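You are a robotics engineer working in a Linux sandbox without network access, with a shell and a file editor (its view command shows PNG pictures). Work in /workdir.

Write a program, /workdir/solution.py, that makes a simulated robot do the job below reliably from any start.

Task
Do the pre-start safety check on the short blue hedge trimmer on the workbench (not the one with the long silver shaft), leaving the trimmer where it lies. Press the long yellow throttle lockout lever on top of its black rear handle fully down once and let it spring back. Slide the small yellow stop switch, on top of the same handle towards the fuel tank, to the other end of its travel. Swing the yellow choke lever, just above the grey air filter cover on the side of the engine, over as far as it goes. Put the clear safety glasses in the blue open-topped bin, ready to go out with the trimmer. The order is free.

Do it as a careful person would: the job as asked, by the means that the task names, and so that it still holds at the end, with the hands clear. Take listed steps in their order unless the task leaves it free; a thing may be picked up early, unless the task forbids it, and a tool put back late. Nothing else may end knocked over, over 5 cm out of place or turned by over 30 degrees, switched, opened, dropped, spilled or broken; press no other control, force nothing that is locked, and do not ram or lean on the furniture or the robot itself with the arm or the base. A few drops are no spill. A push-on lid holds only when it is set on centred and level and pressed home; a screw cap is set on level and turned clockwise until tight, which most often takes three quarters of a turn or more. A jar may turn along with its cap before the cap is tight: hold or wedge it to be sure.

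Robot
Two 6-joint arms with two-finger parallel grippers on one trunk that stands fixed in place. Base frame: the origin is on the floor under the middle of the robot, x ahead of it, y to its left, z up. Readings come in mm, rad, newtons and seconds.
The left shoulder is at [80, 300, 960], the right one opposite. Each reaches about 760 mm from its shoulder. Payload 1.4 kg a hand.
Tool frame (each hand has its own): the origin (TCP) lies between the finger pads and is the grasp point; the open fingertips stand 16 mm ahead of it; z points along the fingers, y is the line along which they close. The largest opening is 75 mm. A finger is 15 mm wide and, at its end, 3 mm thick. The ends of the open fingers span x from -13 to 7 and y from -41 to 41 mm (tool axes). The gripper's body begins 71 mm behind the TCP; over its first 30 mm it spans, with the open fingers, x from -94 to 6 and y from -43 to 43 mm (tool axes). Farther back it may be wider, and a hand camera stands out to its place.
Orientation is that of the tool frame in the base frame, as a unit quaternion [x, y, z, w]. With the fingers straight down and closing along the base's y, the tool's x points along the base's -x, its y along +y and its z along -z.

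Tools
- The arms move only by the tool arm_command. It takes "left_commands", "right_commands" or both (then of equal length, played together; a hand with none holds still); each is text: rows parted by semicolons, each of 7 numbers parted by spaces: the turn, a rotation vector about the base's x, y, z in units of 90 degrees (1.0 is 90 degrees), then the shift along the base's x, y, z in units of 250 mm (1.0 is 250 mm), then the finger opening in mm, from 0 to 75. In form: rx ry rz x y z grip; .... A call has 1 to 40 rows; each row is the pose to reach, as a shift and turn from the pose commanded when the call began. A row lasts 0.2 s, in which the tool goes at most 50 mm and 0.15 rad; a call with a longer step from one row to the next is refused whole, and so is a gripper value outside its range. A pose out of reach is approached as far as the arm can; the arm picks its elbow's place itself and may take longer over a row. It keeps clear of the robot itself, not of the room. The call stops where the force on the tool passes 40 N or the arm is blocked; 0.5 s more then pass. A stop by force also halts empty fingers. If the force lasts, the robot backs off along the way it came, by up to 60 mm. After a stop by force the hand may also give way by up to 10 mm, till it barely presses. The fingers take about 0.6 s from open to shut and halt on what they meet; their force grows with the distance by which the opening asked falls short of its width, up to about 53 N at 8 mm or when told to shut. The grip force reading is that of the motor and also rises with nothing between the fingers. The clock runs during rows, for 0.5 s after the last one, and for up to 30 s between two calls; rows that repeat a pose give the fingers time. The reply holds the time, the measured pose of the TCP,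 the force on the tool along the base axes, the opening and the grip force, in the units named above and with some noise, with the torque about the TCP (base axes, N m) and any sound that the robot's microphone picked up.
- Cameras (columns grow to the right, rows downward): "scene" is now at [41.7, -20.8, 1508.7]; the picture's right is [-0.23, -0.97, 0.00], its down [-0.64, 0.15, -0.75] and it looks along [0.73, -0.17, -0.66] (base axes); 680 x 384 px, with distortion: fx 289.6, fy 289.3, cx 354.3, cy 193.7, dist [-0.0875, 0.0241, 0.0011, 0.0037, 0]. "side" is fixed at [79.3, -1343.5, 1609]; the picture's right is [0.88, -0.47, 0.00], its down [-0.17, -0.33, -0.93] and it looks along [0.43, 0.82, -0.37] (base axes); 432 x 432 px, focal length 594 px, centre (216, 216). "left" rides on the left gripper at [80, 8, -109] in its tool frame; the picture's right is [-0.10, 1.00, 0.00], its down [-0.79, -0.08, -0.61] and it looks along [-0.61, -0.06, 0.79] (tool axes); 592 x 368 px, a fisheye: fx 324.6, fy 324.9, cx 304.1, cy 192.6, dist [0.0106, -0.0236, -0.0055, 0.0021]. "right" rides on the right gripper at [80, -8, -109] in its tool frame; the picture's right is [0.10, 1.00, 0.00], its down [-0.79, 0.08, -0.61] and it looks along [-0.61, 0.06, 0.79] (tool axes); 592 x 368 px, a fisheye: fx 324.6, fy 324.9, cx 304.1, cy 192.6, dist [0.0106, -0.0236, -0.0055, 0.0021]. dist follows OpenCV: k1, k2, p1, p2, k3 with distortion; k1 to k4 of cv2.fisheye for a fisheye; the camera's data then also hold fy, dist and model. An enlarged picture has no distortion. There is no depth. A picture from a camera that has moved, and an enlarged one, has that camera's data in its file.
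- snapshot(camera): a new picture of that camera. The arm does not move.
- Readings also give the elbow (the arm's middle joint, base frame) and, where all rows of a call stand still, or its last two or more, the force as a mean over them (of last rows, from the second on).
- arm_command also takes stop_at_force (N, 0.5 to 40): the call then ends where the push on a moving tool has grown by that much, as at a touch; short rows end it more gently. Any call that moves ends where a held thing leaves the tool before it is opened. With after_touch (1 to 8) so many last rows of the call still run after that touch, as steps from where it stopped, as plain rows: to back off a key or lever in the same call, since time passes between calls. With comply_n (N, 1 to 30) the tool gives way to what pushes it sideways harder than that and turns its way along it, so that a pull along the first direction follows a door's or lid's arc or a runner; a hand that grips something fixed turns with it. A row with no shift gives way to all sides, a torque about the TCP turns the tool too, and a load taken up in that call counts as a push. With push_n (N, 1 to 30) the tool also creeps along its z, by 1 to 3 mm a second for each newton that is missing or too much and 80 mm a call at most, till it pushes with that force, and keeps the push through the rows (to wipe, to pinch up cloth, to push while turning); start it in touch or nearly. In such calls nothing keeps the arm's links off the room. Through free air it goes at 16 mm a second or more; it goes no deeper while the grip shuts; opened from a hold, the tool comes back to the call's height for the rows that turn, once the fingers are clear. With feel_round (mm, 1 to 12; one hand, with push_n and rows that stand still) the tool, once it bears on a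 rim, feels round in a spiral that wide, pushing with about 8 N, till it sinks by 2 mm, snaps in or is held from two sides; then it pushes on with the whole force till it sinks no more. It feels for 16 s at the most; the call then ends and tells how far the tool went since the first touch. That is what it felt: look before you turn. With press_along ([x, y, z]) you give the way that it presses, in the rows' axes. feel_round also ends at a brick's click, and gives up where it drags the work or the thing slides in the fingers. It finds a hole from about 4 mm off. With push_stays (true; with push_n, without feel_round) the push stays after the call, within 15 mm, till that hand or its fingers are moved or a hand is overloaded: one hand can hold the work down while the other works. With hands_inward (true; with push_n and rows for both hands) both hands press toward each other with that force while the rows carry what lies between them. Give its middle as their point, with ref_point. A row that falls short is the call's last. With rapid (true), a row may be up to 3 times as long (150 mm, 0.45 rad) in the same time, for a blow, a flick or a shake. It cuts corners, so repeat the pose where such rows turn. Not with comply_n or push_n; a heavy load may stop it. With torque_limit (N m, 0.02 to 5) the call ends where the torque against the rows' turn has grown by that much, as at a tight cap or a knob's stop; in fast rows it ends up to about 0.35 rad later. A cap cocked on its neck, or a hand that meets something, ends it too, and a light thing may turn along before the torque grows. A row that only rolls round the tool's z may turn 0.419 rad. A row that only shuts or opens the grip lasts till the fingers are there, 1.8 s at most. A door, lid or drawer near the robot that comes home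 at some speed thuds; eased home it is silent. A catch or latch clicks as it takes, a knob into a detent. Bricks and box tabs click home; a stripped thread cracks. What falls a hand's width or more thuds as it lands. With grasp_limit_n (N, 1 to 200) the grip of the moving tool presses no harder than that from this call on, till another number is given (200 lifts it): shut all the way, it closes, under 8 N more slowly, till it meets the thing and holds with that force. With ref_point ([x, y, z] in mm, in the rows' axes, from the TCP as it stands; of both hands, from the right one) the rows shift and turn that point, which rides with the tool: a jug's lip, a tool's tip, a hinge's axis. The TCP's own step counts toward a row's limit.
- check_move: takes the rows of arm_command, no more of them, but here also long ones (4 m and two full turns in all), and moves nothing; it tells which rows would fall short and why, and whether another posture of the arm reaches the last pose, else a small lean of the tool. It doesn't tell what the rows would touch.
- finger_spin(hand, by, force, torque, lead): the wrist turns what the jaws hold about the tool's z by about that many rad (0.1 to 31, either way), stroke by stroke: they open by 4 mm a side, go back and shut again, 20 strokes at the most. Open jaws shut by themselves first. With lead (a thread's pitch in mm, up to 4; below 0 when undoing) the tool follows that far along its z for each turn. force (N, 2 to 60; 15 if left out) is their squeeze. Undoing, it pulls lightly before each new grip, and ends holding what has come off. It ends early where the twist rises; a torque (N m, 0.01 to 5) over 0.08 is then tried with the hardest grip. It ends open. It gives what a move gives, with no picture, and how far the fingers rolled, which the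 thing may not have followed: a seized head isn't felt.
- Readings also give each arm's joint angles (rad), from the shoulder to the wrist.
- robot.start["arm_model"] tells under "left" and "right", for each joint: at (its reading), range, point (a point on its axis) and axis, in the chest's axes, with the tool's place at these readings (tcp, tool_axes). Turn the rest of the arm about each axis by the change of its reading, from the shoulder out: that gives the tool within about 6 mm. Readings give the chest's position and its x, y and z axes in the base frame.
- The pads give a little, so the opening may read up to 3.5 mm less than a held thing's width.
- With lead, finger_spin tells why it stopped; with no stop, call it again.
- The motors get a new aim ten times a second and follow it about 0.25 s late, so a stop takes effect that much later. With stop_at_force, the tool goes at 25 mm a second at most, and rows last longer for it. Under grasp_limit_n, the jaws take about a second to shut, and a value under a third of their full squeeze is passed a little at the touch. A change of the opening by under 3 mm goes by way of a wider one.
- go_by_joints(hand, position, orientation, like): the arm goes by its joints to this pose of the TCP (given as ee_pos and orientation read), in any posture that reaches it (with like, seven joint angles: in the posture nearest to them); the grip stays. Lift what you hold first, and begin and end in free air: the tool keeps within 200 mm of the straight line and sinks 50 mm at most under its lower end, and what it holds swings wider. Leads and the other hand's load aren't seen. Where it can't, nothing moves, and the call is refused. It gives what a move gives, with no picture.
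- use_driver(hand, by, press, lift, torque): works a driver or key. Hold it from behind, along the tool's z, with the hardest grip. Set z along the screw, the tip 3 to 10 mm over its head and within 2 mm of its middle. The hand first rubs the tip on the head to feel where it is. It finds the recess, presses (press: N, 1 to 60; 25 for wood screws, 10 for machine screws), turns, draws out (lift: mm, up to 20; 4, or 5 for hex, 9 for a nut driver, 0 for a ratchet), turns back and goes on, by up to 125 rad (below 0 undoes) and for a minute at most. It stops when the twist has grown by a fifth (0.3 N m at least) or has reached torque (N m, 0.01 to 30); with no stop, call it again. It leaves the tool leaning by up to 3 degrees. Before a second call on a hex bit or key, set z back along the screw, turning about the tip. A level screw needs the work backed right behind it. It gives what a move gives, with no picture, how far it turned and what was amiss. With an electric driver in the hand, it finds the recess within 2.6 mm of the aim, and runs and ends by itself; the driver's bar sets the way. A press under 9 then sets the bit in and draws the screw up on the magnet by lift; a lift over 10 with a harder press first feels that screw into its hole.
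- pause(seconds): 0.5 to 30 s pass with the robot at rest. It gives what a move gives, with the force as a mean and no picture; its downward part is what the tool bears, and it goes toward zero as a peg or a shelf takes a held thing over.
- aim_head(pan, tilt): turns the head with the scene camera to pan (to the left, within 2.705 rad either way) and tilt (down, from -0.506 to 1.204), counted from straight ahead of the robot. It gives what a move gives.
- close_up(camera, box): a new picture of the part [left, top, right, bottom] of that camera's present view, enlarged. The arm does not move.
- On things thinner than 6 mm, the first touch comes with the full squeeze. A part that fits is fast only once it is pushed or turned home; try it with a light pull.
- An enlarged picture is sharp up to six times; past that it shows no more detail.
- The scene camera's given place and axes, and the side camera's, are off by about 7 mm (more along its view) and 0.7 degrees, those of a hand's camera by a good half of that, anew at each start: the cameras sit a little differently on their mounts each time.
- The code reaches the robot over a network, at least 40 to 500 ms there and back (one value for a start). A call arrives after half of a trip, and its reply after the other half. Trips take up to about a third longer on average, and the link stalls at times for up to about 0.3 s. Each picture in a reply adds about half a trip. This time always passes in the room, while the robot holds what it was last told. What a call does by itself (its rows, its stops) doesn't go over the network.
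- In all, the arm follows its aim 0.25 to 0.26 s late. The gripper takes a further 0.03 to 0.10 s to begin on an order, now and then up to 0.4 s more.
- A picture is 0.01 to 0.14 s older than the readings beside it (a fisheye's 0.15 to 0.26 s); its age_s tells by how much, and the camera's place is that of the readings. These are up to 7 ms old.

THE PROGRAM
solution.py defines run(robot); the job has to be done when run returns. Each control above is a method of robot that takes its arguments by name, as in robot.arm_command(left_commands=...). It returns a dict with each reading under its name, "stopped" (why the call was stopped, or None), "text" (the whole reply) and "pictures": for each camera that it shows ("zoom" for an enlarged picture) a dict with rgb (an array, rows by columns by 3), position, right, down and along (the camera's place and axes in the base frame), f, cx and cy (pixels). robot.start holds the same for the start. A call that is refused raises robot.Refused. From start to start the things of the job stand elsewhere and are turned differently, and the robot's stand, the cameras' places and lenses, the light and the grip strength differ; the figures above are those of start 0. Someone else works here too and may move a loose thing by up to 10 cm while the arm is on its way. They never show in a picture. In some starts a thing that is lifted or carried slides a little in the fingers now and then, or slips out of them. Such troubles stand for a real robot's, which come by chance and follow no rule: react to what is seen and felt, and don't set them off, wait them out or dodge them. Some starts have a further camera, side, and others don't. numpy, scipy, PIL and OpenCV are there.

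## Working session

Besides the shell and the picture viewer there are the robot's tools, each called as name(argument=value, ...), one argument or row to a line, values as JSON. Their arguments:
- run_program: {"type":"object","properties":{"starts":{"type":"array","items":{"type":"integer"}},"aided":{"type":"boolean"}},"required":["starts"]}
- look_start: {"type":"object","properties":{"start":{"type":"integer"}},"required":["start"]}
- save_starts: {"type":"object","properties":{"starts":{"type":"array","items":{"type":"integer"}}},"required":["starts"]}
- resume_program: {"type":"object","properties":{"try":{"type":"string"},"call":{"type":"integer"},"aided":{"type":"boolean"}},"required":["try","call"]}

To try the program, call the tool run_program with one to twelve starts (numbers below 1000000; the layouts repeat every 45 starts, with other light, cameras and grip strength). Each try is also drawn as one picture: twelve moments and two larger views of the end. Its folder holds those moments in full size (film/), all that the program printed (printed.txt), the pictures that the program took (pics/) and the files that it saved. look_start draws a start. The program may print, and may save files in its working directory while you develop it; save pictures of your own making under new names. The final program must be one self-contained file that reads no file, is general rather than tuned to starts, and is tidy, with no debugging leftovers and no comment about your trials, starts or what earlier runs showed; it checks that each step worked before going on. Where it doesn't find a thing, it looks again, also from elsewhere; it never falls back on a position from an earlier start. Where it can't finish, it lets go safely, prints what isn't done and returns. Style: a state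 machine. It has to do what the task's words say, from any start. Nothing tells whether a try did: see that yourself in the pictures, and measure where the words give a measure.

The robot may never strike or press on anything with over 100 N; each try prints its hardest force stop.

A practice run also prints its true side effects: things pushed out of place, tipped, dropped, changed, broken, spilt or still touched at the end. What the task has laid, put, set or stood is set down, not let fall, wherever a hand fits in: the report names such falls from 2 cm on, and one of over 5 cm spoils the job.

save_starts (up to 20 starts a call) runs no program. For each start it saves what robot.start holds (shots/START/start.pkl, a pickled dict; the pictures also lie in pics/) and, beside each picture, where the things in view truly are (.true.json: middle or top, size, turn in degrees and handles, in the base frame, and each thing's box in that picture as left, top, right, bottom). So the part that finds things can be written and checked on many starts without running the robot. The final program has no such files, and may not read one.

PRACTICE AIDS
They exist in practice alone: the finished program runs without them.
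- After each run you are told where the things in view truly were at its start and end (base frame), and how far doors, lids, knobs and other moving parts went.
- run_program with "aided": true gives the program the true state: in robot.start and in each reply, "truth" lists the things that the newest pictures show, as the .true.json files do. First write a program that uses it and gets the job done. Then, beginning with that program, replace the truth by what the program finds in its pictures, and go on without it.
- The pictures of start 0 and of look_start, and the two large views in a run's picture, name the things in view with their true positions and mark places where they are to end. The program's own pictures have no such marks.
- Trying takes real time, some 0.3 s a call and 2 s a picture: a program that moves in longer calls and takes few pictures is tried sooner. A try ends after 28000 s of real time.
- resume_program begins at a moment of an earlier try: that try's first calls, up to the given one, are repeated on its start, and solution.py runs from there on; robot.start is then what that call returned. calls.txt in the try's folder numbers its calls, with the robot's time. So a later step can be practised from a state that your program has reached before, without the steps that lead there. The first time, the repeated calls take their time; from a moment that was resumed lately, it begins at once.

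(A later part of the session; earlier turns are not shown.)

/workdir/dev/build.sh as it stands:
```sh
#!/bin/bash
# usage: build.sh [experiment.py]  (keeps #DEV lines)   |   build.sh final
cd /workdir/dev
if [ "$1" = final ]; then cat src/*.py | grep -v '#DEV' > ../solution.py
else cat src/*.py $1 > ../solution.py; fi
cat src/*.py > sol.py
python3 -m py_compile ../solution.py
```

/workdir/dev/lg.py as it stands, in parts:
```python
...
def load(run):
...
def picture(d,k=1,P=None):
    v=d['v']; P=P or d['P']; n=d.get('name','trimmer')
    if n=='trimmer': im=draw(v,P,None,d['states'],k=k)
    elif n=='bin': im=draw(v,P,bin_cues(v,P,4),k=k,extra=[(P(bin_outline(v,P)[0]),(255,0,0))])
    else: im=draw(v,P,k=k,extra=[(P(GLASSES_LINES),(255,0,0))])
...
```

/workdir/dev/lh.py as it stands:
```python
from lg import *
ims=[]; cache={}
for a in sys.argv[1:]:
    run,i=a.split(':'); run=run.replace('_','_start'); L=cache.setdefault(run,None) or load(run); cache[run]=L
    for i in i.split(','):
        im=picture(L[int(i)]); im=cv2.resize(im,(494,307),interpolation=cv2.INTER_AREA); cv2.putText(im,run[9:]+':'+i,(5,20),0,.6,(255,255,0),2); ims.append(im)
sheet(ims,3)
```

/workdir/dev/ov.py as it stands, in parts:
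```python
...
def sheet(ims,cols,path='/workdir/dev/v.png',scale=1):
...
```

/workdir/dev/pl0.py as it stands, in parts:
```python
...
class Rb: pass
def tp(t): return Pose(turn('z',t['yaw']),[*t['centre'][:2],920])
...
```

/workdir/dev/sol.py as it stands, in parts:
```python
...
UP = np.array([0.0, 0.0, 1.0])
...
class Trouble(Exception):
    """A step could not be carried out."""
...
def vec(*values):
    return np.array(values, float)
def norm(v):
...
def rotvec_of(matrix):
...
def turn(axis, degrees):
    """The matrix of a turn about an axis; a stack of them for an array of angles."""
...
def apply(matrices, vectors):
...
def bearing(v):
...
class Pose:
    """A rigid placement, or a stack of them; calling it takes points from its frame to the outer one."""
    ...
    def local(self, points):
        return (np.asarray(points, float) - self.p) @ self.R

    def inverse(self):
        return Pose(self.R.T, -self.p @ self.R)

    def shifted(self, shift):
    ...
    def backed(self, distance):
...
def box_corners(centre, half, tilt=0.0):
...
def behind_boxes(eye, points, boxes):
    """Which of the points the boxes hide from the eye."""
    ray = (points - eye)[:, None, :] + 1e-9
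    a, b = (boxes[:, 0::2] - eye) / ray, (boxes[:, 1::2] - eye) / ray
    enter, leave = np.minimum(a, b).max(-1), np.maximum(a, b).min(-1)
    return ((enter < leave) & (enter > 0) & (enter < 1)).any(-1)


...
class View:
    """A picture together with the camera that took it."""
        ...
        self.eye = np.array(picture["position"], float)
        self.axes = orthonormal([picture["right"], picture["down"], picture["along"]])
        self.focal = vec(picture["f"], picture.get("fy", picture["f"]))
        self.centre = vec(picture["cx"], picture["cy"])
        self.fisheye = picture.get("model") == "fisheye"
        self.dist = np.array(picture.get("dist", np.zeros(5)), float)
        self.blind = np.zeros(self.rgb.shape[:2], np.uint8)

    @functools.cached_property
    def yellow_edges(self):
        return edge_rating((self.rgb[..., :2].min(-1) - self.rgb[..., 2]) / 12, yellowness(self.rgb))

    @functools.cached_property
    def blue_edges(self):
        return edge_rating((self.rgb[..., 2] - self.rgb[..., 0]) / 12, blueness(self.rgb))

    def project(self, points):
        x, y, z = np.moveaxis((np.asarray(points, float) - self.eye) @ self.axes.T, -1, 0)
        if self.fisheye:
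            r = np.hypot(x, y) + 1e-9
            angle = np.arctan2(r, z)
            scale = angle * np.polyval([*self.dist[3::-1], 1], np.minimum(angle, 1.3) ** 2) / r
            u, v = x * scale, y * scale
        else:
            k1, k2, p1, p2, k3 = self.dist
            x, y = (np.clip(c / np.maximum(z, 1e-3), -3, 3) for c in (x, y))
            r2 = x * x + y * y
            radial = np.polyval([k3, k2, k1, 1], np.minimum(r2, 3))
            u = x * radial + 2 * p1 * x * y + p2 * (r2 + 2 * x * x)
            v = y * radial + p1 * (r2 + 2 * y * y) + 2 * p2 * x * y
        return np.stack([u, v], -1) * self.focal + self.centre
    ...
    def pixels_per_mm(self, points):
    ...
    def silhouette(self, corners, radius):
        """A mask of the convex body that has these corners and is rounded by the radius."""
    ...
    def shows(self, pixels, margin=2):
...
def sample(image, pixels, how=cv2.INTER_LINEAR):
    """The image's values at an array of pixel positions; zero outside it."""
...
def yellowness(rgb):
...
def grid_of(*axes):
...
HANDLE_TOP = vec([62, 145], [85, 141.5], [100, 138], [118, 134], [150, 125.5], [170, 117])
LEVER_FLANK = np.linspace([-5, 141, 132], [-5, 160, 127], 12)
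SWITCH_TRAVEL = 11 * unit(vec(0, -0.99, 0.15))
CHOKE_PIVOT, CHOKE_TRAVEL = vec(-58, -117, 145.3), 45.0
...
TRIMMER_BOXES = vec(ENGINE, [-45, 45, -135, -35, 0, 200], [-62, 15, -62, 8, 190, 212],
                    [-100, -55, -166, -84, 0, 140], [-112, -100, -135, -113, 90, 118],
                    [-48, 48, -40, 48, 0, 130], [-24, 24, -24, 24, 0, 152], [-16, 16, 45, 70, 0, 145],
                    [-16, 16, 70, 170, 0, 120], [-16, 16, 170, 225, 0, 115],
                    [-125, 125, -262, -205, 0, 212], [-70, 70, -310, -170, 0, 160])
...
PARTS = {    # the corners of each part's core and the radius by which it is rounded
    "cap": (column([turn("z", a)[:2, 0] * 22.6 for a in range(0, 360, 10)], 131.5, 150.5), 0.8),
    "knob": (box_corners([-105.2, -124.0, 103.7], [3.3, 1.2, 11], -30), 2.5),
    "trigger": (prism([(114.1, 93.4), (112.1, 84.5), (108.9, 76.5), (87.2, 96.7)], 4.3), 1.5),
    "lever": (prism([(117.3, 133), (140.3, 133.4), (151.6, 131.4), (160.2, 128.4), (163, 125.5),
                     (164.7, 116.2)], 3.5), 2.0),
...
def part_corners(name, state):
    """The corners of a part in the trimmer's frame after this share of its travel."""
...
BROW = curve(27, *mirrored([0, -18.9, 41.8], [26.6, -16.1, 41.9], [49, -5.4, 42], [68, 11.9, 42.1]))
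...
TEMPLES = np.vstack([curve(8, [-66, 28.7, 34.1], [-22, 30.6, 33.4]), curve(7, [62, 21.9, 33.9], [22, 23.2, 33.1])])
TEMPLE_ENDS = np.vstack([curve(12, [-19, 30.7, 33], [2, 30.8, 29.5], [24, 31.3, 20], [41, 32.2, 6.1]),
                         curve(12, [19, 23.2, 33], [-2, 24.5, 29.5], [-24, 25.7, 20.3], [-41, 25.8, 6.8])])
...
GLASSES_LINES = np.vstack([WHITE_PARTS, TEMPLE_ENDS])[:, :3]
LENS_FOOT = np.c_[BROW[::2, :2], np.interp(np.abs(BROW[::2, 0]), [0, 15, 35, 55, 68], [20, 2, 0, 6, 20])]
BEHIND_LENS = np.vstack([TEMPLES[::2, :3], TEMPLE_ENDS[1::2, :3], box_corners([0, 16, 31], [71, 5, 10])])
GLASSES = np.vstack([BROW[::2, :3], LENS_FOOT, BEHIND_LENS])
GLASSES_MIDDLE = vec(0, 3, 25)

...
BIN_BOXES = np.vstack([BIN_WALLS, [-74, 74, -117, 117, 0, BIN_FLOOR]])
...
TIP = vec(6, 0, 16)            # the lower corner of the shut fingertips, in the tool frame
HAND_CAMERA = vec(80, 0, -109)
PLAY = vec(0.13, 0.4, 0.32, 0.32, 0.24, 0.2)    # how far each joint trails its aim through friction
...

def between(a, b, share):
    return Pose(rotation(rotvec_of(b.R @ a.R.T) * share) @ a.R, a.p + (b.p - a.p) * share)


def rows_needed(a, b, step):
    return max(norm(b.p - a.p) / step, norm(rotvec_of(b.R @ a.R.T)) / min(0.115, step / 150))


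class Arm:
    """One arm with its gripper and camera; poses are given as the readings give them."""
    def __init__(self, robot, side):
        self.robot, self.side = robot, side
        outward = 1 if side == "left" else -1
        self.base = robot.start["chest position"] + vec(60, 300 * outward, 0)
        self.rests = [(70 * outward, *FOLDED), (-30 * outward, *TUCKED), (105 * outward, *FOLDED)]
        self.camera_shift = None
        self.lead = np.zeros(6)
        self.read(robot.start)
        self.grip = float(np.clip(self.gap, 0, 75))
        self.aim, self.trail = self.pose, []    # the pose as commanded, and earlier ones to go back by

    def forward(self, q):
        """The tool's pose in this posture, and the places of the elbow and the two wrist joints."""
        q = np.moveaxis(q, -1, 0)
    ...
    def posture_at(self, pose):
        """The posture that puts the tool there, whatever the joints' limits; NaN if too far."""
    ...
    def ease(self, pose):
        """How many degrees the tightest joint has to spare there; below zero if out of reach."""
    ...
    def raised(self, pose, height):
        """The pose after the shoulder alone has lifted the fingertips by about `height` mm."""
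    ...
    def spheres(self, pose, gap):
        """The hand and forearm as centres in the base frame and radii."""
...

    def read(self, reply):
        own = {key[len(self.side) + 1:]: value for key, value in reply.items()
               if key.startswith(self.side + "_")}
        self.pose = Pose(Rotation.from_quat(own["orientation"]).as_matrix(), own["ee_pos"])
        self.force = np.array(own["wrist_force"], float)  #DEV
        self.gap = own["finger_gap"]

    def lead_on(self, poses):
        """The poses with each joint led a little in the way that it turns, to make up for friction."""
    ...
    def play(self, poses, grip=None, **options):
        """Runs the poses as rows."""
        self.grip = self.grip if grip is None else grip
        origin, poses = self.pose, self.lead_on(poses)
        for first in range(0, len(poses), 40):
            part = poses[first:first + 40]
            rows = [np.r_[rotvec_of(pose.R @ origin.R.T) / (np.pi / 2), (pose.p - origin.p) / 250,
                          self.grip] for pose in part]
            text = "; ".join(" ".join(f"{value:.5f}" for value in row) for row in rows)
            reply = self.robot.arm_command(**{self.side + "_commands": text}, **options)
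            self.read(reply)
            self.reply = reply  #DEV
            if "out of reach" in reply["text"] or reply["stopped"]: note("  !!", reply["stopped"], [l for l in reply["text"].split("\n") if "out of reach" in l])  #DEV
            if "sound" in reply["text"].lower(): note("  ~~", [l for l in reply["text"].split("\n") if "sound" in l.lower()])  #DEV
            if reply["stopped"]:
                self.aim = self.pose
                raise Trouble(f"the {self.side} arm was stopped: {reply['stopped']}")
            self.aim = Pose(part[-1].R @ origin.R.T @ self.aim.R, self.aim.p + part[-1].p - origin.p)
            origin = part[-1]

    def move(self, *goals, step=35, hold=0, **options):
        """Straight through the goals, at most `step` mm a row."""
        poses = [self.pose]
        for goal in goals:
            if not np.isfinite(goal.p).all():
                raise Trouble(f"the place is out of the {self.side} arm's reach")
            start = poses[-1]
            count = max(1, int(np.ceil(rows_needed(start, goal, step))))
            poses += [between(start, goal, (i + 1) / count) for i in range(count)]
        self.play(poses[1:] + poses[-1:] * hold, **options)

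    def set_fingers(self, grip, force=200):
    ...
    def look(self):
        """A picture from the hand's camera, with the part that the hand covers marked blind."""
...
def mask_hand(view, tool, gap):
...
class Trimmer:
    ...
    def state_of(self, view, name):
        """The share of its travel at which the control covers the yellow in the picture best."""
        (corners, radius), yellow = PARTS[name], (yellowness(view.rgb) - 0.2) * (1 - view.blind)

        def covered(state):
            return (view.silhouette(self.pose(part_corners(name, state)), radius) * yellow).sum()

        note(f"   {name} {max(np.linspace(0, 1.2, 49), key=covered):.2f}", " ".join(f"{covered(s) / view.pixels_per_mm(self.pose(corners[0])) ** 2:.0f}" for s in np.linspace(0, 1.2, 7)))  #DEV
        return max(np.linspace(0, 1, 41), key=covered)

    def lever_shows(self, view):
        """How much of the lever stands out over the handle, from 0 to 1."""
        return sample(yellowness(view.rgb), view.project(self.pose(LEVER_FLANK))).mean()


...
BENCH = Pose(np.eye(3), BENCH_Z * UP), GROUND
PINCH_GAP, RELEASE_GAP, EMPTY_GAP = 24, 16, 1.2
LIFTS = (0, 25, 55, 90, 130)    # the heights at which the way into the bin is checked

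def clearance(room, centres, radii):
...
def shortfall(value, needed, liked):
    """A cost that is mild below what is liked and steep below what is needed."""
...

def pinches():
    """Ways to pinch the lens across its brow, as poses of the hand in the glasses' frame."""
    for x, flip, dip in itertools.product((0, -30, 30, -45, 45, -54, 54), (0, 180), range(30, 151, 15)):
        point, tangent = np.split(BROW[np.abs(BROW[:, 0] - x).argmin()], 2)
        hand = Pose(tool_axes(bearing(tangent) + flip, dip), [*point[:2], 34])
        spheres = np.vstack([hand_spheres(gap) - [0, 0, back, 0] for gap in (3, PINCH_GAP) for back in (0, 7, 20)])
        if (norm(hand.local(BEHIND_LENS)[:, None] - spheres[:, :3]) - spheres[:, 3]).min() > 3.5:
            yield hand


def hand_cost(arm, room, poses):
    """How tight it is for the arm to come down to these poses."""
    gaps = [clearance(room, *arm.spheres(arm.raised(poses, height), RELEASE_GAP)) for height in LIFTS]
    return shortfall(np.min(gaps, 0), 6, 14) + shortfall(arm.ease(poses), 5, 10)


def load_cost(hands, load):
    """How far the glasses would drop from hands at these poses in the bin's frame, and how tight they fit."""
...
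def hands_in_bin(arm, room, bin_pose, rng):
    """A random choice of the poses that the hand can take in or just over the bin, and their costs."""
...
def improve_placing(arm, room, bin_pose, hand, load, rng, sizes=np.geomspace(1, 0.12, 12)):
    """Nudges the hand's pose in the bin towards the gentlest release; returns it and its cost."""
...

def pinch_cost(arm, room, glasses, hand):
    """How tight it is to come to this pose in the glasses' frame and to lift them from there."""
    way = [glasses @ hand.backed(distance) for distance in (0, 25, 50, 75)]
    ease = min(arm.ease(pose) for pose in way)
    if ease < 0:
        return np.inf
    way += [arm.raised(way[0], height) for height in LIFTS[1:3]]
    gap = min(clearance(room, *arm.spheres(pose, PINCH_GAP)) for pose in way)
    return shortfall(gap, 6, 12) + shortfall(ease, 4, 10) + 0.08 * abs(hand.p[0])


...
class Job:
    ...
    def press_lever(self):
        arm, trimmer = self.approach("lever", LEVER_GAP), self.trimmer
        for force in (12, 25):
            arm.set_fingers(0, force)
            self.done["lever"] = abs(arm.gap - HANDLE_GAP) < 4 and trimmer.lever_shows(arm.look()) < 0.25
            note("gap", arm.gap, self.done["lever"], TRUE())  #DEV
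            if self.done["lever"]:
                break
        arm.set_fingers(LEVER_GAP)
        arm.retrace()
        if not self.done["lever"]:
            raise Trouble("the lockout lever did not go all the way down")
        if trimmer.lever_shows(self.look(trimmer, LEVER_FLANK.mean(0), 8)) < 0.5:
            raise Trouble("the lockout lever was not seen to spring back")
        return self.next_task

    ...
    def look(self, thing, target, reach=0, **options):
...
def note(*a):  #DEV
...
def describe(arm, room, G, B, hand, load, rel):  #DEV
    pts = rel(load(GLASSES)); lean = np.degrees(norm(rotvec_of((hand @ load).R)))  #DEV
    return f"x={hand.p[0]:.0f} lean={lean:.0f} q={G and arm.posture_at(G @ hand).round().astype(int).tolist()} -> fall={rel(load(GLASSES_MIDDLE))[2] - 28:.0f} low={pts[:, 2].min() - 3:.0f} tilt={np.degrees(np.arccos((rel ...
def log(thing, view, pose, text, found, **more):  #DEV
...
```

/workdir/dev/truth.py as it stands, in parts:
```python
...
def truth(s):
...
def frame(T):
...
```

View /workdir/dev/v.png

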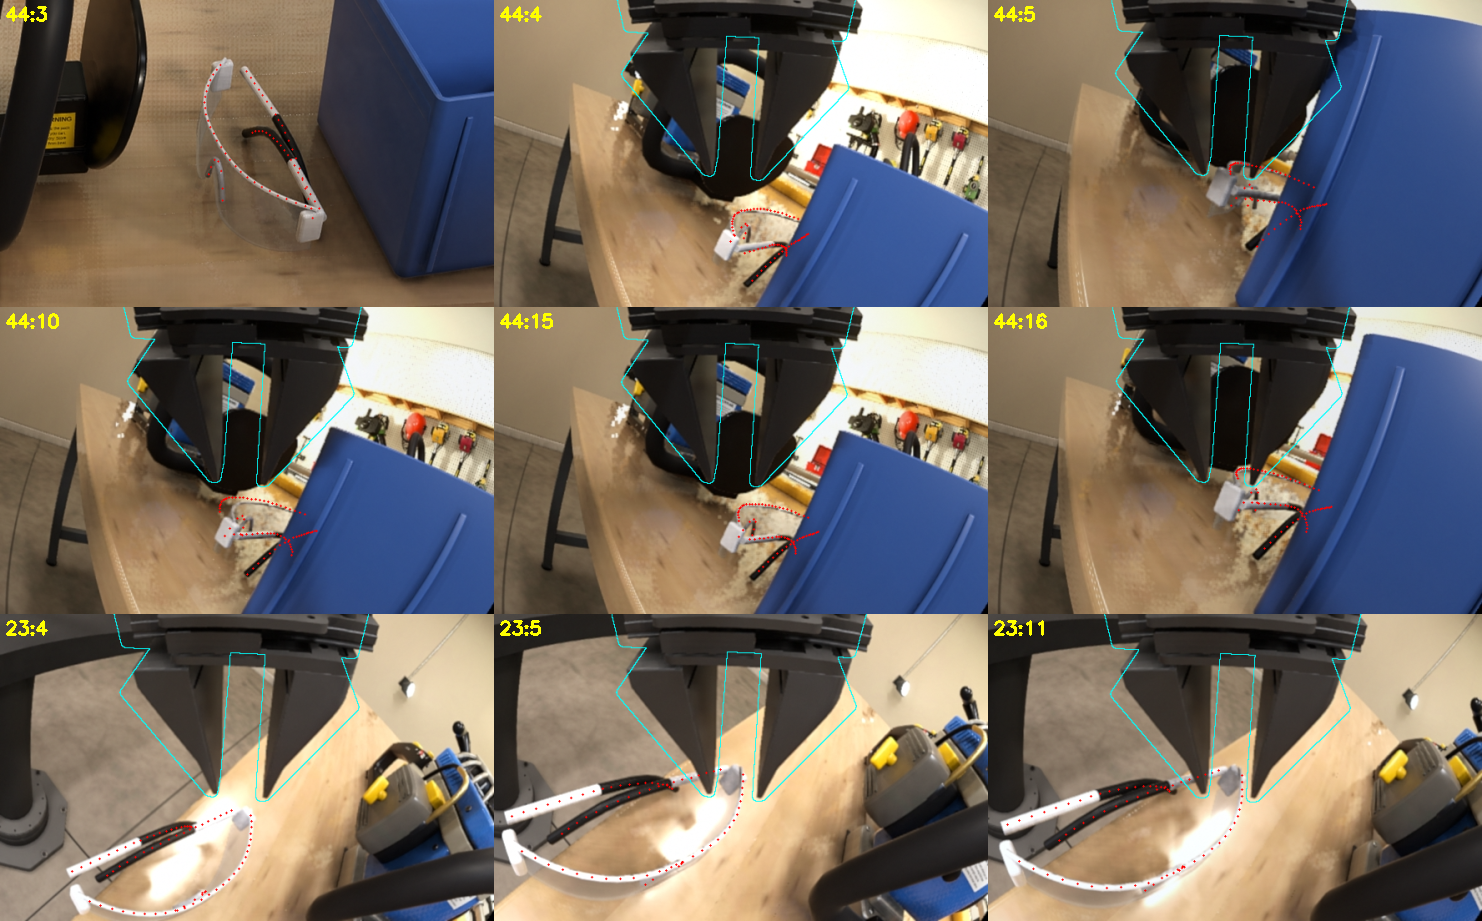

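```bash
cd /workdir/dev; cat > lv.py <<'E'
from lg import *
import re
ims=[]
for run in ('027_start15','027_start44','027_start7','027_start38','027_start23'):
    L=load(run); out=[]
    for i,d in enumerate(L):
        if d['name']=='trimmer' and d['T'] and abs(d['gap']-62)<3:
            v,P=d['v'],d['P']; c,r=PARTS['lever']; m=v.silhouette(P(c),r)*(1-v.blind); s=v.pixels_per_mm(P(c[0]))
            t=Trimmer(); t.pose=P
            out.append(f"{i}:{P.local(d['T'](TIP))[0]:.0f} a={(m*yellowness(v.rgb)).sum()/s**2:.0f}/{m.sum()/s**2:.0f} f={t.lever_shows(v):.2f}"); last=d
    print(run,out)
    ims.append(cv2.resize(picture(last),(494,307)))
sheet(ims,3)
E
python3 lv.py
```

```text
027_start15 ['24:-148 a=227/519 f=1.00', '25:-52 a=137/651 f=0.33', '26:-30 a=116/640 f=0.17', '27:2 a=154/673 f=0.45', '28:-52 a=124/651 f=0.31']
027_start44 ['30:-173 a=346/649 f=1.00', '31:-45 a=140/651 f=0.47', '32:-26 a=184/687 f=0.61', '33:3 a=155/657 f=0.33', '34:-47 a=144/668 f=0.49']
027_start7 ['20:-162 a=403/714 f=1.00', '21:-62 a=207/644 f=0.85', '22:-29 a=199/614 f=0.82', '23:-27 a=181/613 f=0.67', '24:2 a=162/649 f=0.69', '25:-64 a=195/647 f=0.86']
027_start38 ['15:-170 a=313/653 f=1.00', '16:-61 a=214/655 f=0.99', '17:-26 a=224/677 f=0.85', '18:4 a=195/646 f=0.75', '19:-57 a=205/657 f=0.96']
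027_start23 ['28:-167 a=345/666 f=1.00', '29:-67 a=208/675 f=0.97', '30:-28 a=224/616 f=0.95', '31:-28 a=220/620 f=0.92', '32:1 a=205/662 f=0.78', '33:-68 a=203/668 f=0.94']
(614, 1482, 3)
```

View /workdir/dev/v.png

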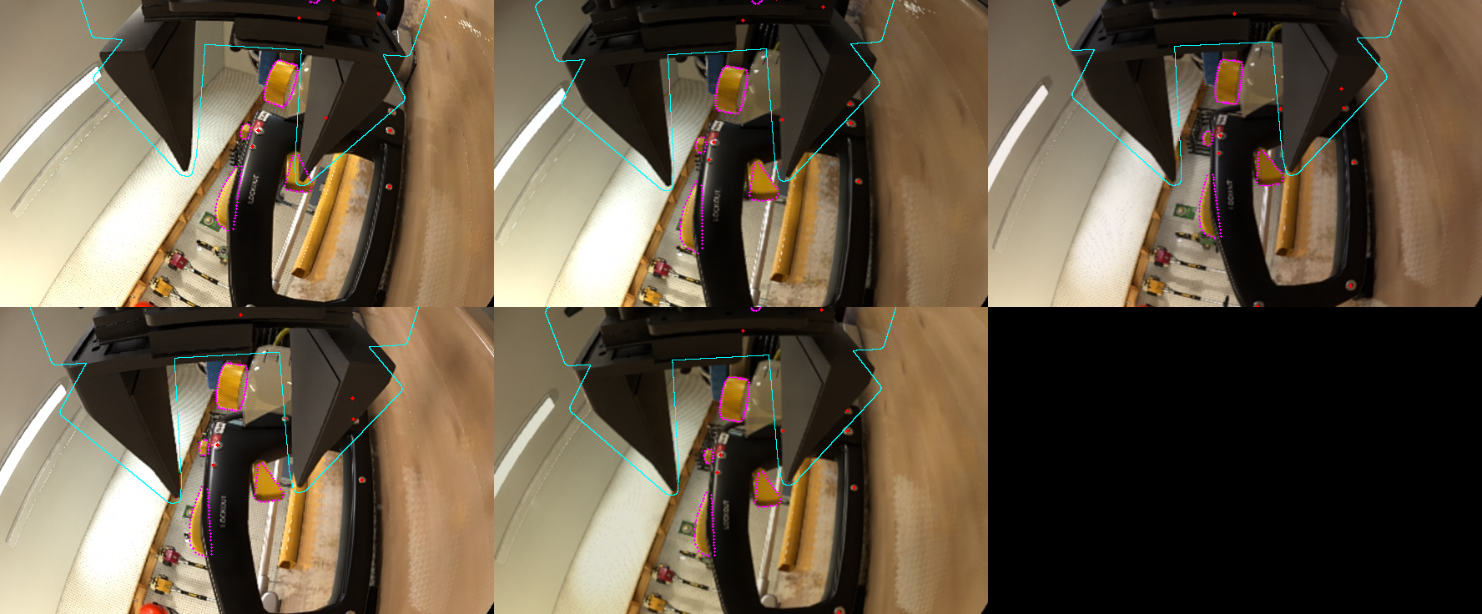

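```bash
cd /workdir/dev; python3 lh.py 027_7:7,8,9,12,14,16 027_15:14,15 027_31:7
```

```text
(921, 1482, 3)
```

View /workdir/dev/v.png

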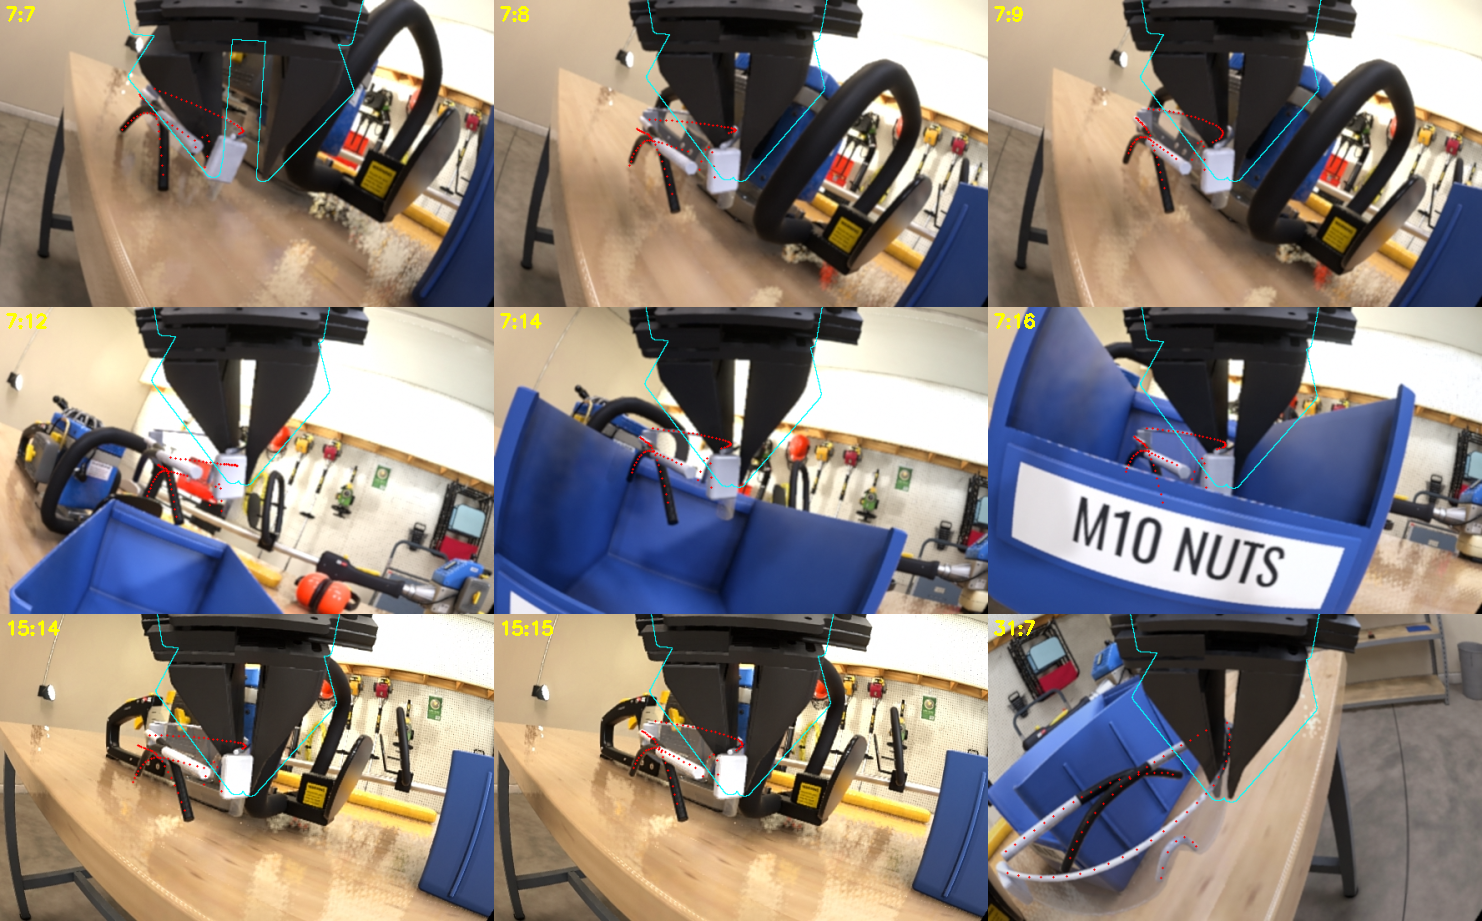

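```bash
cd /workdir/dev; cp -r src src_027; python3 - <<'E'
import re
def sub(path,a,b,n=1):
    s=open(path).read(); assert s.count(a)>=1,(path,a); open(path,'w').write(s.replace(a,b,n))
# rows
sub('src/30_arm.py','''def rows_needed(a, b, step):
    return max(norm(b.p - a.p) / step, norm(rotvec_of(b.R @ a.R.T)) / min(0.115, step / 150))
''','''def rows_needed(a, b, step, twist=0.115):
    return max(norm(b.p - a.p) / step, norm(rotvec_of(b.R @ a.R.T)) / min(twist, step / 150))


def rows_through(start, goals, *limits):
    """Poses on the straight way through the goals, no farther apart than the limits allow."""
    poses = []
    for a, b in zip([start, *goals], goals):
        count = max(1, int(np.ceil(rows_needed(a, b, *limits))))
        poses += [between(a, b, (i + 1) / count) for i in range(count)]
    return poses
''')
sub('src/30_arm.py','origin, poses = self.pose, self.lead_on(poses)','origin, poses = self.pose, rows_through(self.pose, self.lead_on(poses), 49, 0.145)')
sub('src/30_arm.py','''        poses = [self.pose]
        for goal in goals:
            if not np.isfinite(goal.p).all():
                raise Trouble(f"the place is out of the {self.side} arm's reach")
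            start = poses[-1]
            count = max(1, int(np.ceil(rows_needed(start, goal, step))))
            poses += [between(start, goal, (i + 1) / count) for i in range(count)]
        self.play(poses[1:] + poses[-1:] * hold, **options)
''','''        if not all(np.isfinite(goal.p).all() for goal in goals):
            raise Trouble(f"the place is out of the {self.side} arm's reach")
        self.play(rows_through(self.pose, goals + goals[-1:] * hold, step), **options)
''')
sub('src/30_arm.py','''def between(a, b, share):''','''def outside_fingers(points, gap):
    """How far points in the tool frame lie outside the wedge that two fingers and their gap make up."""
    x, y, back = points[..., 0], np.abs(points[..., 1]), TIP[2] - points[..., 2]
    return np.max([-back, x - 7, (-5 - back - x) / 1.4, y - gap / 2 - 2.5 - back / 4], 0)


def between(a, b, share):''')
sub('src/30_arm.py','''        self.aim, self.trail = self.pose, []    # the pose as commanded, and earlier ones to go back by
''','''        self.aim, self.trail = self.pose, []    # the pose as commanded, and earlier ones to go back by
        self.first_view = self.pose, View(robot.start["pictures"][side])
        mask_hand(self.first_view[1], self.pose, 20)
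''')
sub('src/30_arm.py','''    def read(self, reply):''','''    def can_see(self, points):
        """Which points in the tool frame the hand's camera shows, past the nearly shut fingers."""
        pose, view = self.first_view
        return view.shows(view.project(pose(points)))

    def read(self, reply):''')
sub('src/10_geom.py','''    ray = (points - eye)[:, None, :] + 1e-9
    a, b = (boxes[:, 0::2] - eye) / ray, (boxes[:, 1::2] - eye) / ray''','''    ray = (points - eye)[..., None, :] + 1e-9
    a, b = ((boxes[:, end::2] - eye[..., None, :]) / ray for end in (0, 1))''')
sub('src/10_geom.py','''        return (np.asarray(points, float) - self.p) @ self.R

    def inverse(self):
        return Pose(self.R.T, -self.p @ self.R)
''','''        return self.inverse()(points)

    def inverse(self):
        back = self.R.swapaxes(-1, -2)
        return Pose(back, -apply(back, self.p))
''')
sub('src/25_things.py','''BEHIND_LENS = np.vstack([TEMPLES[::2, :3], TEMPLE_ENDS[1::2, :3], box_corners([0, 16, 31], [71, 5, 10])])
GLASSES = np.vstack([BROW[::2, :3], LENS_FOOT, BEHIND_LENS])
''','''HINGES = grid_of([-70, 70], [13, 19], [24, 32, 39])
BEHIND_LENS = np.vstack([TEMPLES[:, :3], TEMPLE_ENDS[:, :3], HINGES, [[68, 22, 34], [-70, 28, 34]]])
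GLASSES = np.vstack([BROW[::2, :3], LENS_FOOT, BEHIND_LENS[::2]])
''')
sub('src/20_trimmer.py','''LEVER_FLANK = np.linspace([-5, 141, 132], [-5, 160, 127], 12)
''','')
sub('src/35_find.py','''        (corners, radius), yellow = PARTS[name], (yellowness(view.rgb) - 0.2) * (1 - view.blind)

        def covered(state):
            return (view.silhouette(self.pose(part_corners(name, state)), radius) * yellow).sum()

        note(f"   {name} {max(np.linspace(0, 1.2, 49), key=covered):.2f}", " ".join(f"{covered(s) / view.pixels_per_mm(self.pose(corners[0])) ** 2:.0f}" for s in np.linspace(0, 1.2, 7)))  #DEV
        return max(np.linspace(0, 1, 41), key=covered)

    def lever_shows(self, view):
        """How much of the lever stands out over the handle, from 0 to 1."""
        return sample(yellowness(view.rgb), view.project(self.pose(LEVER_FLANK))).mean()
''','''        covered = functools.partial(self.covered, view, yellowness(view.rgb) - 0.2, name)
        note(f"   {name} {max(np.linspace(0, 1.2, 49), key=covered):.2f}", " ".join(f"{covered(s):.0f}" for s in np.linspace(0, 1.2, 7)))  #DEV
        return max(np.linspace(0, 1, 41), key=covered)

    def lever_is_up(self, view):
        note("  lever area", round(self.covered(view, yellowness(view.rgb), "lever", 0)))  #DEV
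        return self.covered(view, yellowness(view.rgb), "lever", 0) > 65

    def covered(self, view, image, name, state):
        """The sum of the image over the part's silhouette, in square mm."""
        corners = self.pose(part_corners(name, state))
        mask = view.silhouette(corners, PARTS[name][1]) * (1 - view.blind)
        return (mask * image).sum() / view.pixels_per_mm(corners[0]) ** 2
''')
sub('src/50_job.py','trimmer.lever_shows(arm.look()) < 0.25','not trimmer.lever_is_up(arm.look())')
sub('src/50_job.py','if trimmer.lever_shows(self.look(trimmer, LEVER_FLANK.mean(0), 8)) < 0.5:','if not trimmer.lever_is_up(self.look(trimmer, PARTS["lever"][0].mean(0), 8)):')
s=open('src/38_plan.py').read()
a=s.index('def pinches():'); b=s.index('def hand_cost(')
s=s[:a]+'''@functools.cache
def pinches():
    """Ways to pinch the lens across its brow. Returns the hand's poses in the glasses' frame, each at
    several leans and first upright, and how tightly the fingers fit between the lens and the temples."""
    x, flip, dip = grid_of([0, -16, 16, -30, 30, -41, 41, -48, 48], (0, 180), range(24, 157, 6)).T[..., None]
    brow, lean = BROW[np.abs(BROW[:, 0] - x).argmin(1), None], vec(0, -10, 10, -20, 20)
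    axes = turn("z", bearing(brow[..., 3:]) + flip) @ turn("x", lean) @ turn("y", 90 + dip)
    hands = Pose(axes, np.broadcast_to(brow[..., :3] - 7 * UP, axes.shape[:-1]))
    lens = hands.local(np.vstack([BROW[:, :3], LENS_FOOT]))
    front = np.maximum(outside_fingers(lens, PINCH_GAP), PINCH_GAP / 2 - np.abs(lens[..., 1])) - 2
    back = outside_fingers(hands.local(BEHIND_LENS), PINCH_GAP) - 3
    return hands, 3 * shortfall(np.minimum(front.min(-1), back.min(-1)), 3, 9) + 0.3 * np.abs(lean) + 0.05 * np.abs(x)


'''+s[b:]
a=s.index('def pinch_cost(')
s=s[:a]+'''def pinch_costs(arm, room, glasses):
    """How tight it is to come to each of the pinches and to lift the glasses, and how little is seen."""
    hands, costs = pinches()
    costs = np.where((costs < 40) & (arm.ease(glasses @ hands) > 0), costs, np.inf)
    near = np.isfinite(costs)
    hands, poses = hands[near], glasses @ hands[near]
    way = [poses.backed(distance) for distance in (0, 30, STAND_OFF)] + [arm.raised(poses, height) for height in LIFTS[1:3]]
    gap = np.min([clearance(room, *arm.spheres(pose, PINCH_GAP)) for pose in way], 0)
    seen = arm.can_see(hands.backed(30).local(GLASSES_LINES))
    for place, boxes in room:
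        seen &= ~behind_boxes(place.local(way[1](HAND_CAMERA))[:, None], place.local(glasses(GLASSES_LINES)), boxes)
    costs[near] += (shortfall(gap, 5, 12) + shortfall(np.min([arm.ease(pose) for pose in way], 0), 3, 9)
                    + shortfall(30 * seen.mean(1), 18, 30))
    return costs


def plan_transfer(arm, room, glasses, bin_pose, rng):
    """Chooses a pinch together with a release. Returns the hand's pose in the glasses' frame, the
    load that it gives, and the hand's pose in the bin's frame."""
    hands, tightness = hands_in_bin(arm, room, bin_pose, rng)
    options = []
    for leans, costs in zip(pinches()[0], pinch_costs(arm, room, glasses)):
        if len(tightness) and costs.min() < 60:
            load = leans[0].inverse()
            more = tightness + load_cost(hands, load)
            options.append((costs.min() + more.min(), costs.min(), leans[costs.argmin()], load, hands[more.argmin()]))
    plans = []
    for _, cost, hand, load, release in sorted(options, key=lambda option: option[0])[:8]:
        release, more = improve_placing(arm, room, bin_pose, release, load, rng)
        plans.append((cost + more, hand, load, release))
    if not plans:
        raise Trouble("there is no way to take the glasses to the bin")
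    best = min(plans, key=lambda plan: plan[0])
    note("plan", len(tightness), len(options), round(best[0]), [round(o[1]) for o in options if o[3] is best[2]], describe(arm, room, glasses, bin_pose, *best[1:]))  #DEV
    return best[1:]
'''
s=s.replace('PINCH_GAP, RELEASE_GAP, EMPTY_GAP = 24, 16, 1.2\n','PINCH_GAP, RELEASE_GAP, EMPTY_GAP = 22, 16, 1.2\nSTAND_OFF = 70                  # how far back the hand first looks at the glasses\n')
open('src/38_plan.py','w').write(s)
sub('src/90_dev.py','''f"x={hand.p[0]:.0f} lean={lean:.0f}''','''f"x={hand.p[0]:.0f} dip={np.degrees(np.arcsin(-load.R[2, 2])):.0f} fwd={load(GLASSES_MIDDLE)[0]:.0f} lean={lean:.0f}''')
E
./build.sh; python3 - <<'E'
from sol import *
import time; t=time.time(); H,c=pinches(); print(time.time()-t,c.shape)
c=c.reshape(9,2,-1,5); np.set_printoptions(linewidth=200)
for i in (0,3,4,5,6,7,8): print(H.p.reshape(9,-1,3)[i,0].round(), c[i,0,::2,0].round(), c[i,0,11].round())
E
python3 pl1.py 2 7 15 23 24 28 30 31 36 44 | sed 's/  */ /g' | cut -c1-190
```

```text
0.009837627410888672 (414, 5)
[  0. -19.  35.] [117.   6.   4.   4.   5.   6.  43. 282. 682. 819. 901. 901.] [10. 10. 13. 33. 29.]
[-29. -15.  35.] [222.  11.   8.   8.   8.  11.  83. 335. 710. 832. 917. 917.] [18. 15. 38. 15. 98.]
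[ 29. -15.  35.] [ 128.   11.    8.    8.   11.   11.  133.  443.  792. 1072. 1165. 1230.] [118.  37.  86.  62. 117.]
[-39. -11.  35.] [ 85.  11.   9.   9.  10.  13. 156. 380. 684. 800. 885. 885.] [ 84.  78.  78.  18. 136.]
[ 39. -11.  35.] [ 168.   13.    9.    8.   10.   11.   85.  454.  938. 1427. 1500. 1547.] [ 48. 112.  59. 226.  72.]
[-49.  -5.  35.] [341.  13.   8.   8.  11.  12. 122. 420. 709. 737. 834. 900.] [122.  44.  65.  43. 101.]
[49. -5. 35.] [ 198.   13.   13.   38.  120.  230.  408.  742. 1101. 1469. 1631. 1661.] [264. 323. 233. 417. 206.]
2 plan 1237 24 11 [11] x=-49 dip=42 fwd=-16 lean=0 q=[6, 29, 82, 35, -36, -40] -> fall=0 low=2 tilt=6 clear=14 q=[-22, 35, 74, 27, -29, -34]
2.2
7 there is no way to take the glasses to the bin
0.3
15 plan 698 24 46 [14] x=-49 dip=54 fwd=-22 lean=0 q=[-65, 5, 108, 43, -28, -47] -> fall=31 low=1 tilt=51 clear=13 q=[-79, 52, 32, 55, -2, -89]
2.1
23 plan 189 58 72 [16] x=39 dip=60 fwd=30 lean=20 q=[21, 48, 45, 61, -26, -79] -> fall=43 low=18 tilt=42 clear=7 q=[-8, 60, 31, 20, 7, -21]
1.9
24 plan 272 81 60 [8] x=-49 dip=66 fwd=36 lean=0 q=[28, 41, 56, 61, -8, -18] -> fall=41 low=13 tilt=48 clear=6 q=[-20, 60, 31, 20, -16, 13]
2.0
28 plan 296 64 61 [19] x=49 dip=78 fwd=36 lean=20 q=[16, 33, 69, 59, 14, 96] -> fall=35 low=7 tilt=55 clear=6 q=[-7, 59, 31, 25, 24, 1]
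2.0
30 plan 732 56 44 [8] x=-18 dip=60 fwd=-8 lean=0 q=[21, 37, 63, 54, -15, -29] -> fall=31 low=2 tilt=73 clear=9 q=[15, 58, 38, 37, 44, -76]
2.0
31 plan 231 83 62 [17] x=49 dip=66 fwd=36 lean=10 q=[-15, 37, 62, 58, 13, 52] -> fall=39 low=5 tilt=54 clear=6 q=[-7, 60, 32, 16, 25, -26]
1.9
36 plan 725 24 45 [16] x=-49 dip=36 fwd=-12 lean=0 q=[19, 40, 68, 30, -37, -34] -> fall=26 low=0 tilt=66 clear=11 q=[10, 57, 46, 14, 53, -49]
2.0
44 plan 301 11 77 [19] x=49 dip=48 fwd=-19 lean=20 q=[8, 46, 55, 34, -12, -41] -> fall=48 low=12 tilt=60 clear=6 q=[-9, 52, 33, 47, -2, 89]
1.9
```

```bash
cd /workdir/dev; python3 - <<'E'
def sub(path,a,b,n=1):
    s=open(path).read(); assert s.count(a)>=1,(path,a); open(path,'w').write(s.replace(a,b,n))
sub('src/30_arm.py','''    return np.max([-back, x - 7, (-5 - back - x) / 1.4, y - gap / 2 - 2.5 - back / 4], 0)''','''    edge = np.interp(back, [0, 16, 31, 51, 74], [-5, -13, -29, -55, -95])
    return np.max([-back, x - 7, (edge - x) / 1.25, y - gap / 2 - 2.5 - back / 4], 0)''')
sub('src/38_plan.py','''    hands = Pose(axes, np.broadcast_to(brow[..., :3] - 7 * UP, axes.shape[:-1]))''','''    hands = Pose(axes, brow[..., :3] - axes @ PAD)''')
sub('src/30_arm.py','''HAND_CAMERA =''','''PAD = vec(-5, 0, -6)           # between the middles of the pads
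HAND_CAMERA =''')
E
./build.sh; cat > pl2.py <<'E'
from pl0 import tr,Rb,tp,time,sys
from sol import *
np.set_printoptions(linewidth=200,suppress=True)
H,c=pinches()
for s in map(int,sys.argv[1:]):
    T=tr.truth(s); r=Rb(); r.start=tr.start(s); o,R,yaw=tr.frame(T); P=Pose(R,o); G=tp(T['safety glasses']); B=tp(T['parts bin']); arm=Arm(r,'right')
    room=[BENCH,(P,TRIMMER_BOXES),(B,BIN_BOXES)]; C=pinch_costs(arm,room,G); print(s,np.isfinite(C).sum(),(C<60).sum())
    for k in np.argsort(C.ravel())[:8]:
        i,j=divmod(k,5); h=H[i,j]; p=G@h; way=[p.backed(d) for d in (0,30,70)]
        print('  ',round(C[i,j]),round(c[i,j]),h.p.round(),'flip',i//23%2,'dip',24+6*(i%23),'lean',[0,-10,10,-20,20][j],'q',arm.posture_at(p).round(),'ease',[round(arm.ease(w)) for w in way],'gap',[round(min(clearance([it],*arm.spheres(w,22)) for w in way)) for it in room],'seen',round(arm.can_see(h.backed(30).local(GLASSES_LINES)).mean(),2))
E
python3 - <<'E'
from sol import *
H,c=pinches()
c=c.reshape(9,2,-1,5); np.set_printoptions(linewidth=200)
for i in (0,3,4,5,6,7,8): print(H.p.reshape(9,-1,3)[i,0].round(), c[i,0,::2,0].round(), c[i,0,7].round(), c[i,1,7].round())
E
python3 pl2.py 7 44 23 18
```

```text
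[  3. -19.  35.] [ 78.   6.   4.   4.   2.   3.   4.  10. 422. 831. 901. 901.] [ 2. 12. 12. 37. 36.] [ 2. 12. 12. 36. 37.]
[-26. -16.  35.] [136.  11.   8.   8.   6.   5.   8.  11. 382. 844. 917. 917.] [ 7. 11. 10. 14. 12.] [ 5.  8.  8. 11. 12.]
[ 33. -14.  35.] [  83.   11.    8.    7.    5.    8.    8.   68.  443. 1063. 1194. 1279.] [ 5.  8.  8. 12. 11.] [ 7. 10. 11. 12. 14.]
[-36. -13.  35.] [ 48.  11.   8.   8.   6.   7.   9.  16. 447. 813. 885. 885.] [ 7. 11. 10. 13. 13.] [ 7.  9. 10. 12. 14.]
[ 43. -10.  35.] [ 156.   13.    9.    9.    6.    8.    8.   46.  346. 1009. 1529. 1599.] [ 7. 10.  9. 14. 12.] [ 7. 10. 11. 13. 14.]
[-46.  -7.  35.] [254.  12.   8.   7.   6.   8.   8.  42. 460. 749. 863. 931.] [ 7. 10.  9. 14. 12.] [ 8. 11. 11. 13. 14.]
[52. -3. 35.] [ 122.   41.   11.   10.   11.   11.   11.   67.  453.  946. 1441. 1754.] [10. 13. 15. 17. 29.] [ 30.  14. 110.  19. 150.]
7 83 0
   218 13 [-41. -13.  35.] flip 0 dip 54 lean -20 q [ 14.  36.  70.  35. -13. -47.] ease [48, 47, 43] gap [16, -4, 74] seen 0.68
   230 16 [-49.  -7.  34.] flip 0 dip 42 lean -10 q [ 10.  32.  80.  24. -24. -36.] ease [58, 58, 54] gap [20, -5, 76] seen 0.78
   235 15 [-40. -14.  35.] flip 0 dip 48 lean -20 q [ 13.  33.  77.  27. -18. -47.] ease [55, 56, 51] gap [17, -5, 69] seen 0.73
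   239 19 [-51.  -7.  35.] flip 0 dip 54 lean -20 q [ 15.  34.  74.  32.  -7. -40.] ease [52, 50, 46] gap [16, -5, 91] seen 0.67
   243 13 [-38. -13.  35.] flip 0 dip 36 lean -10 q [  8.  34.  80.  21. -35. -42.] ease [50, 49, 47] gap [10, -6, 49] seen 0.84
   251 18 [-40. -14.  35.] flip 0 dip 42 lean -20 q [ 11.  31.  83.  19. -24. -47.] ease [61, 60, 59] gap [18, -6, 63] seen 0.78
   286 13 [-42. -13.  35.] flip 0 dip 60 lean -20 q [ 16.  40.  62.  44.  -7. -46.] ease [40, 39, 34] gap [16, -8, 80] seen 0.64
   288 14 [-19. -20.  35.] flip 0 dip 54 lean -20 q [ 13.  43.  57.  46. -24. -64.] ease [35, 36, 30] gap [16, -8, 36] seen 0.81
44 60 14
   12 6 [ -2. -19.  34.] flip 1 dip 36 lean 0 q [10. 57. 41. 28. -1. -1.] ease [19, 32, 43] gap [9, 6, 28] seen 0.88
   13 9 [ 17. -18.  34.] flip 1 dip 42 lean 0 q [ 9. 59. 32. 41. -8. -7.] ease [10, 23, 33] gap [22, 11, 16] seen 0.85
   13 9 [ -2. -20.  34.] flip 1 dip 36 lean 10 q [ 8. 57. 41. 28. -8.  6.] ease [19, 32, 43] gap [9, 24, 14] seen 0.88
   15 11 [ 16. -18.  34.] flip 1 dip 36 lean 0 q [ 8. 50. 53. 23. -9. -6.] ease [31, 40, 49] gap [9, 15, 15] seen 0.88
   17 11 [ 39. -10.  34.] flip 1 dip 48 lean -10 q [  8.  58.  31.  49. -13. -29.] ease [9, 19, 26] gap [19, 8, 6] seen 0.85
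   17 14 [37. -9. 35.] flip 1 dip 42 lean -20 q [  9.  45.  62.  23.  -9. -34.] ease [40, 46, 53] gap [18, 10, 16] seen 0.92
   18 14 [ 27. -15.  34.] flip 1 dip 36 lean -10 q [  8.  46.  61.  19. -10. -20.] ease [39, 47, 55] gap [10, 10, 14] seen 0.89
   18 12 [ 28. -14.  34.] flip 1 dip 42 lean -10 q [  9.  51.  48.  33.  -8. -20.] ease [26, 34, 42] gap [20, 6, 16] seen 0.89
23 197 133
   10 8 [-30. -15.  34.] flip 0 dip 54 lean 0 q [ 13.  40.  60.  52. -23. -36.] ease [33, 29, 22] gap [20, 15, 157] seen 0.86
   10 8 [-29. -15.  34.] flip 0 dip 48 lean 0 q [ 12.  35.  70.  42. -28. -35.] ease [43, 39, 33] gap [21, 24, 151] seen 0.86
   11 6 [  2. -19.  34.] flip 0 dip 36 lean 0 q [ 10.  42.  64.  42. -46. -49.] ease [39, 38, 30] gap [9, 8, 117] seen 0.9
   11 7 [-18. -18.  34.] flip 0 dip 48 lean 0 q [ 12.  41.  59.  51. -32. -44.] ease [34, 30, 23] gap [21, 9, 142] seen 0.89
   11 8 [-39. -11.  34.] flip 0 dip 48 lean 0 q [ 13.  30.  79.  34. -22. -26.] ease [51, 47, 42] gap [21, 39, 164] seen 0.82
   11 7 [-49.  -5.  34.] flip 0 dip 54 lean 0 q [ 14.  30.  76.  40. -14. -20.] ease [45, 41, 36] gap [20, 46, 173] seen 0.77
   11 8 [-49.  -6.  34.] flip 0 dip 48 lean 0 q [ 13.  26.  85.  29. -16. -19.] ease [56, 52, 47] gap [21, 54, 173] seen 0.79
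   11 9 [-17. -18.  34.] flip 0 dip 42 lean 0 q [ 11.  37.  69.  41. -37. -43.] ease [44, 40, 33] gap [22, 18, 136] seen 0.89
18 183 64
   6 4 [ -0. -19.  34.] flip 1 dip 48 lean 0 q [ 35.  53.  39.  61. -33. -47.] ease [17, 16, 10] gap [21, 12, 16] seen 0.92
   9 6 [ -1. -19.  34.] flip 1 dip 42 lean 0 q [ 33.  47.  53.  49. -38. -45.] ease [31, 31, 25] gap [22, 21, 12] seen 0.9
   11 6 [ -2. -19.  34.] flip 1 dip 36 lean 0 q [ 32.  43.  63.  38. -43. -43.] ease [41, 40, 36] gap [9, 31, 10] seen 0.89
   11 6 [-19. -18.  34.] flip 1 dip 42 lean 0 q [ 36.  45.  57.  41. -32. -35.] ease [35, 37, 37] gap [22, 7, 44] seen 0.93
   11 7 [-20. -18.  34.] flip 1 dip 36 lean 0 q [ 35.  41.  68.  29. -36. -32.] ease [46, 47, 45] gap [9, 17, 42] seen 0.92
   13 11 [-19. -15.  35.] flip 1 dip 42 lean -20 q [ 40.  34.  79.  19. -19. -42.] ease [57, 61, 61] gap [18, 17, 61] seen 0.95
   13 8 [-19. -16.  34.] flip 1 dip 42 lean -10 q [ 38.  38.  69.  29. -26. -38.] ease [47, 50, 49] gap [20, 7, 53] seen 0.95
   13 11 [-18. -15.  35.] flip 1 dip 48 lean -20 q [ 41.  36.  72.  28. -14. -43.] ease [50, 54, 52] gap [17, 11, 70] seen 0.93
```

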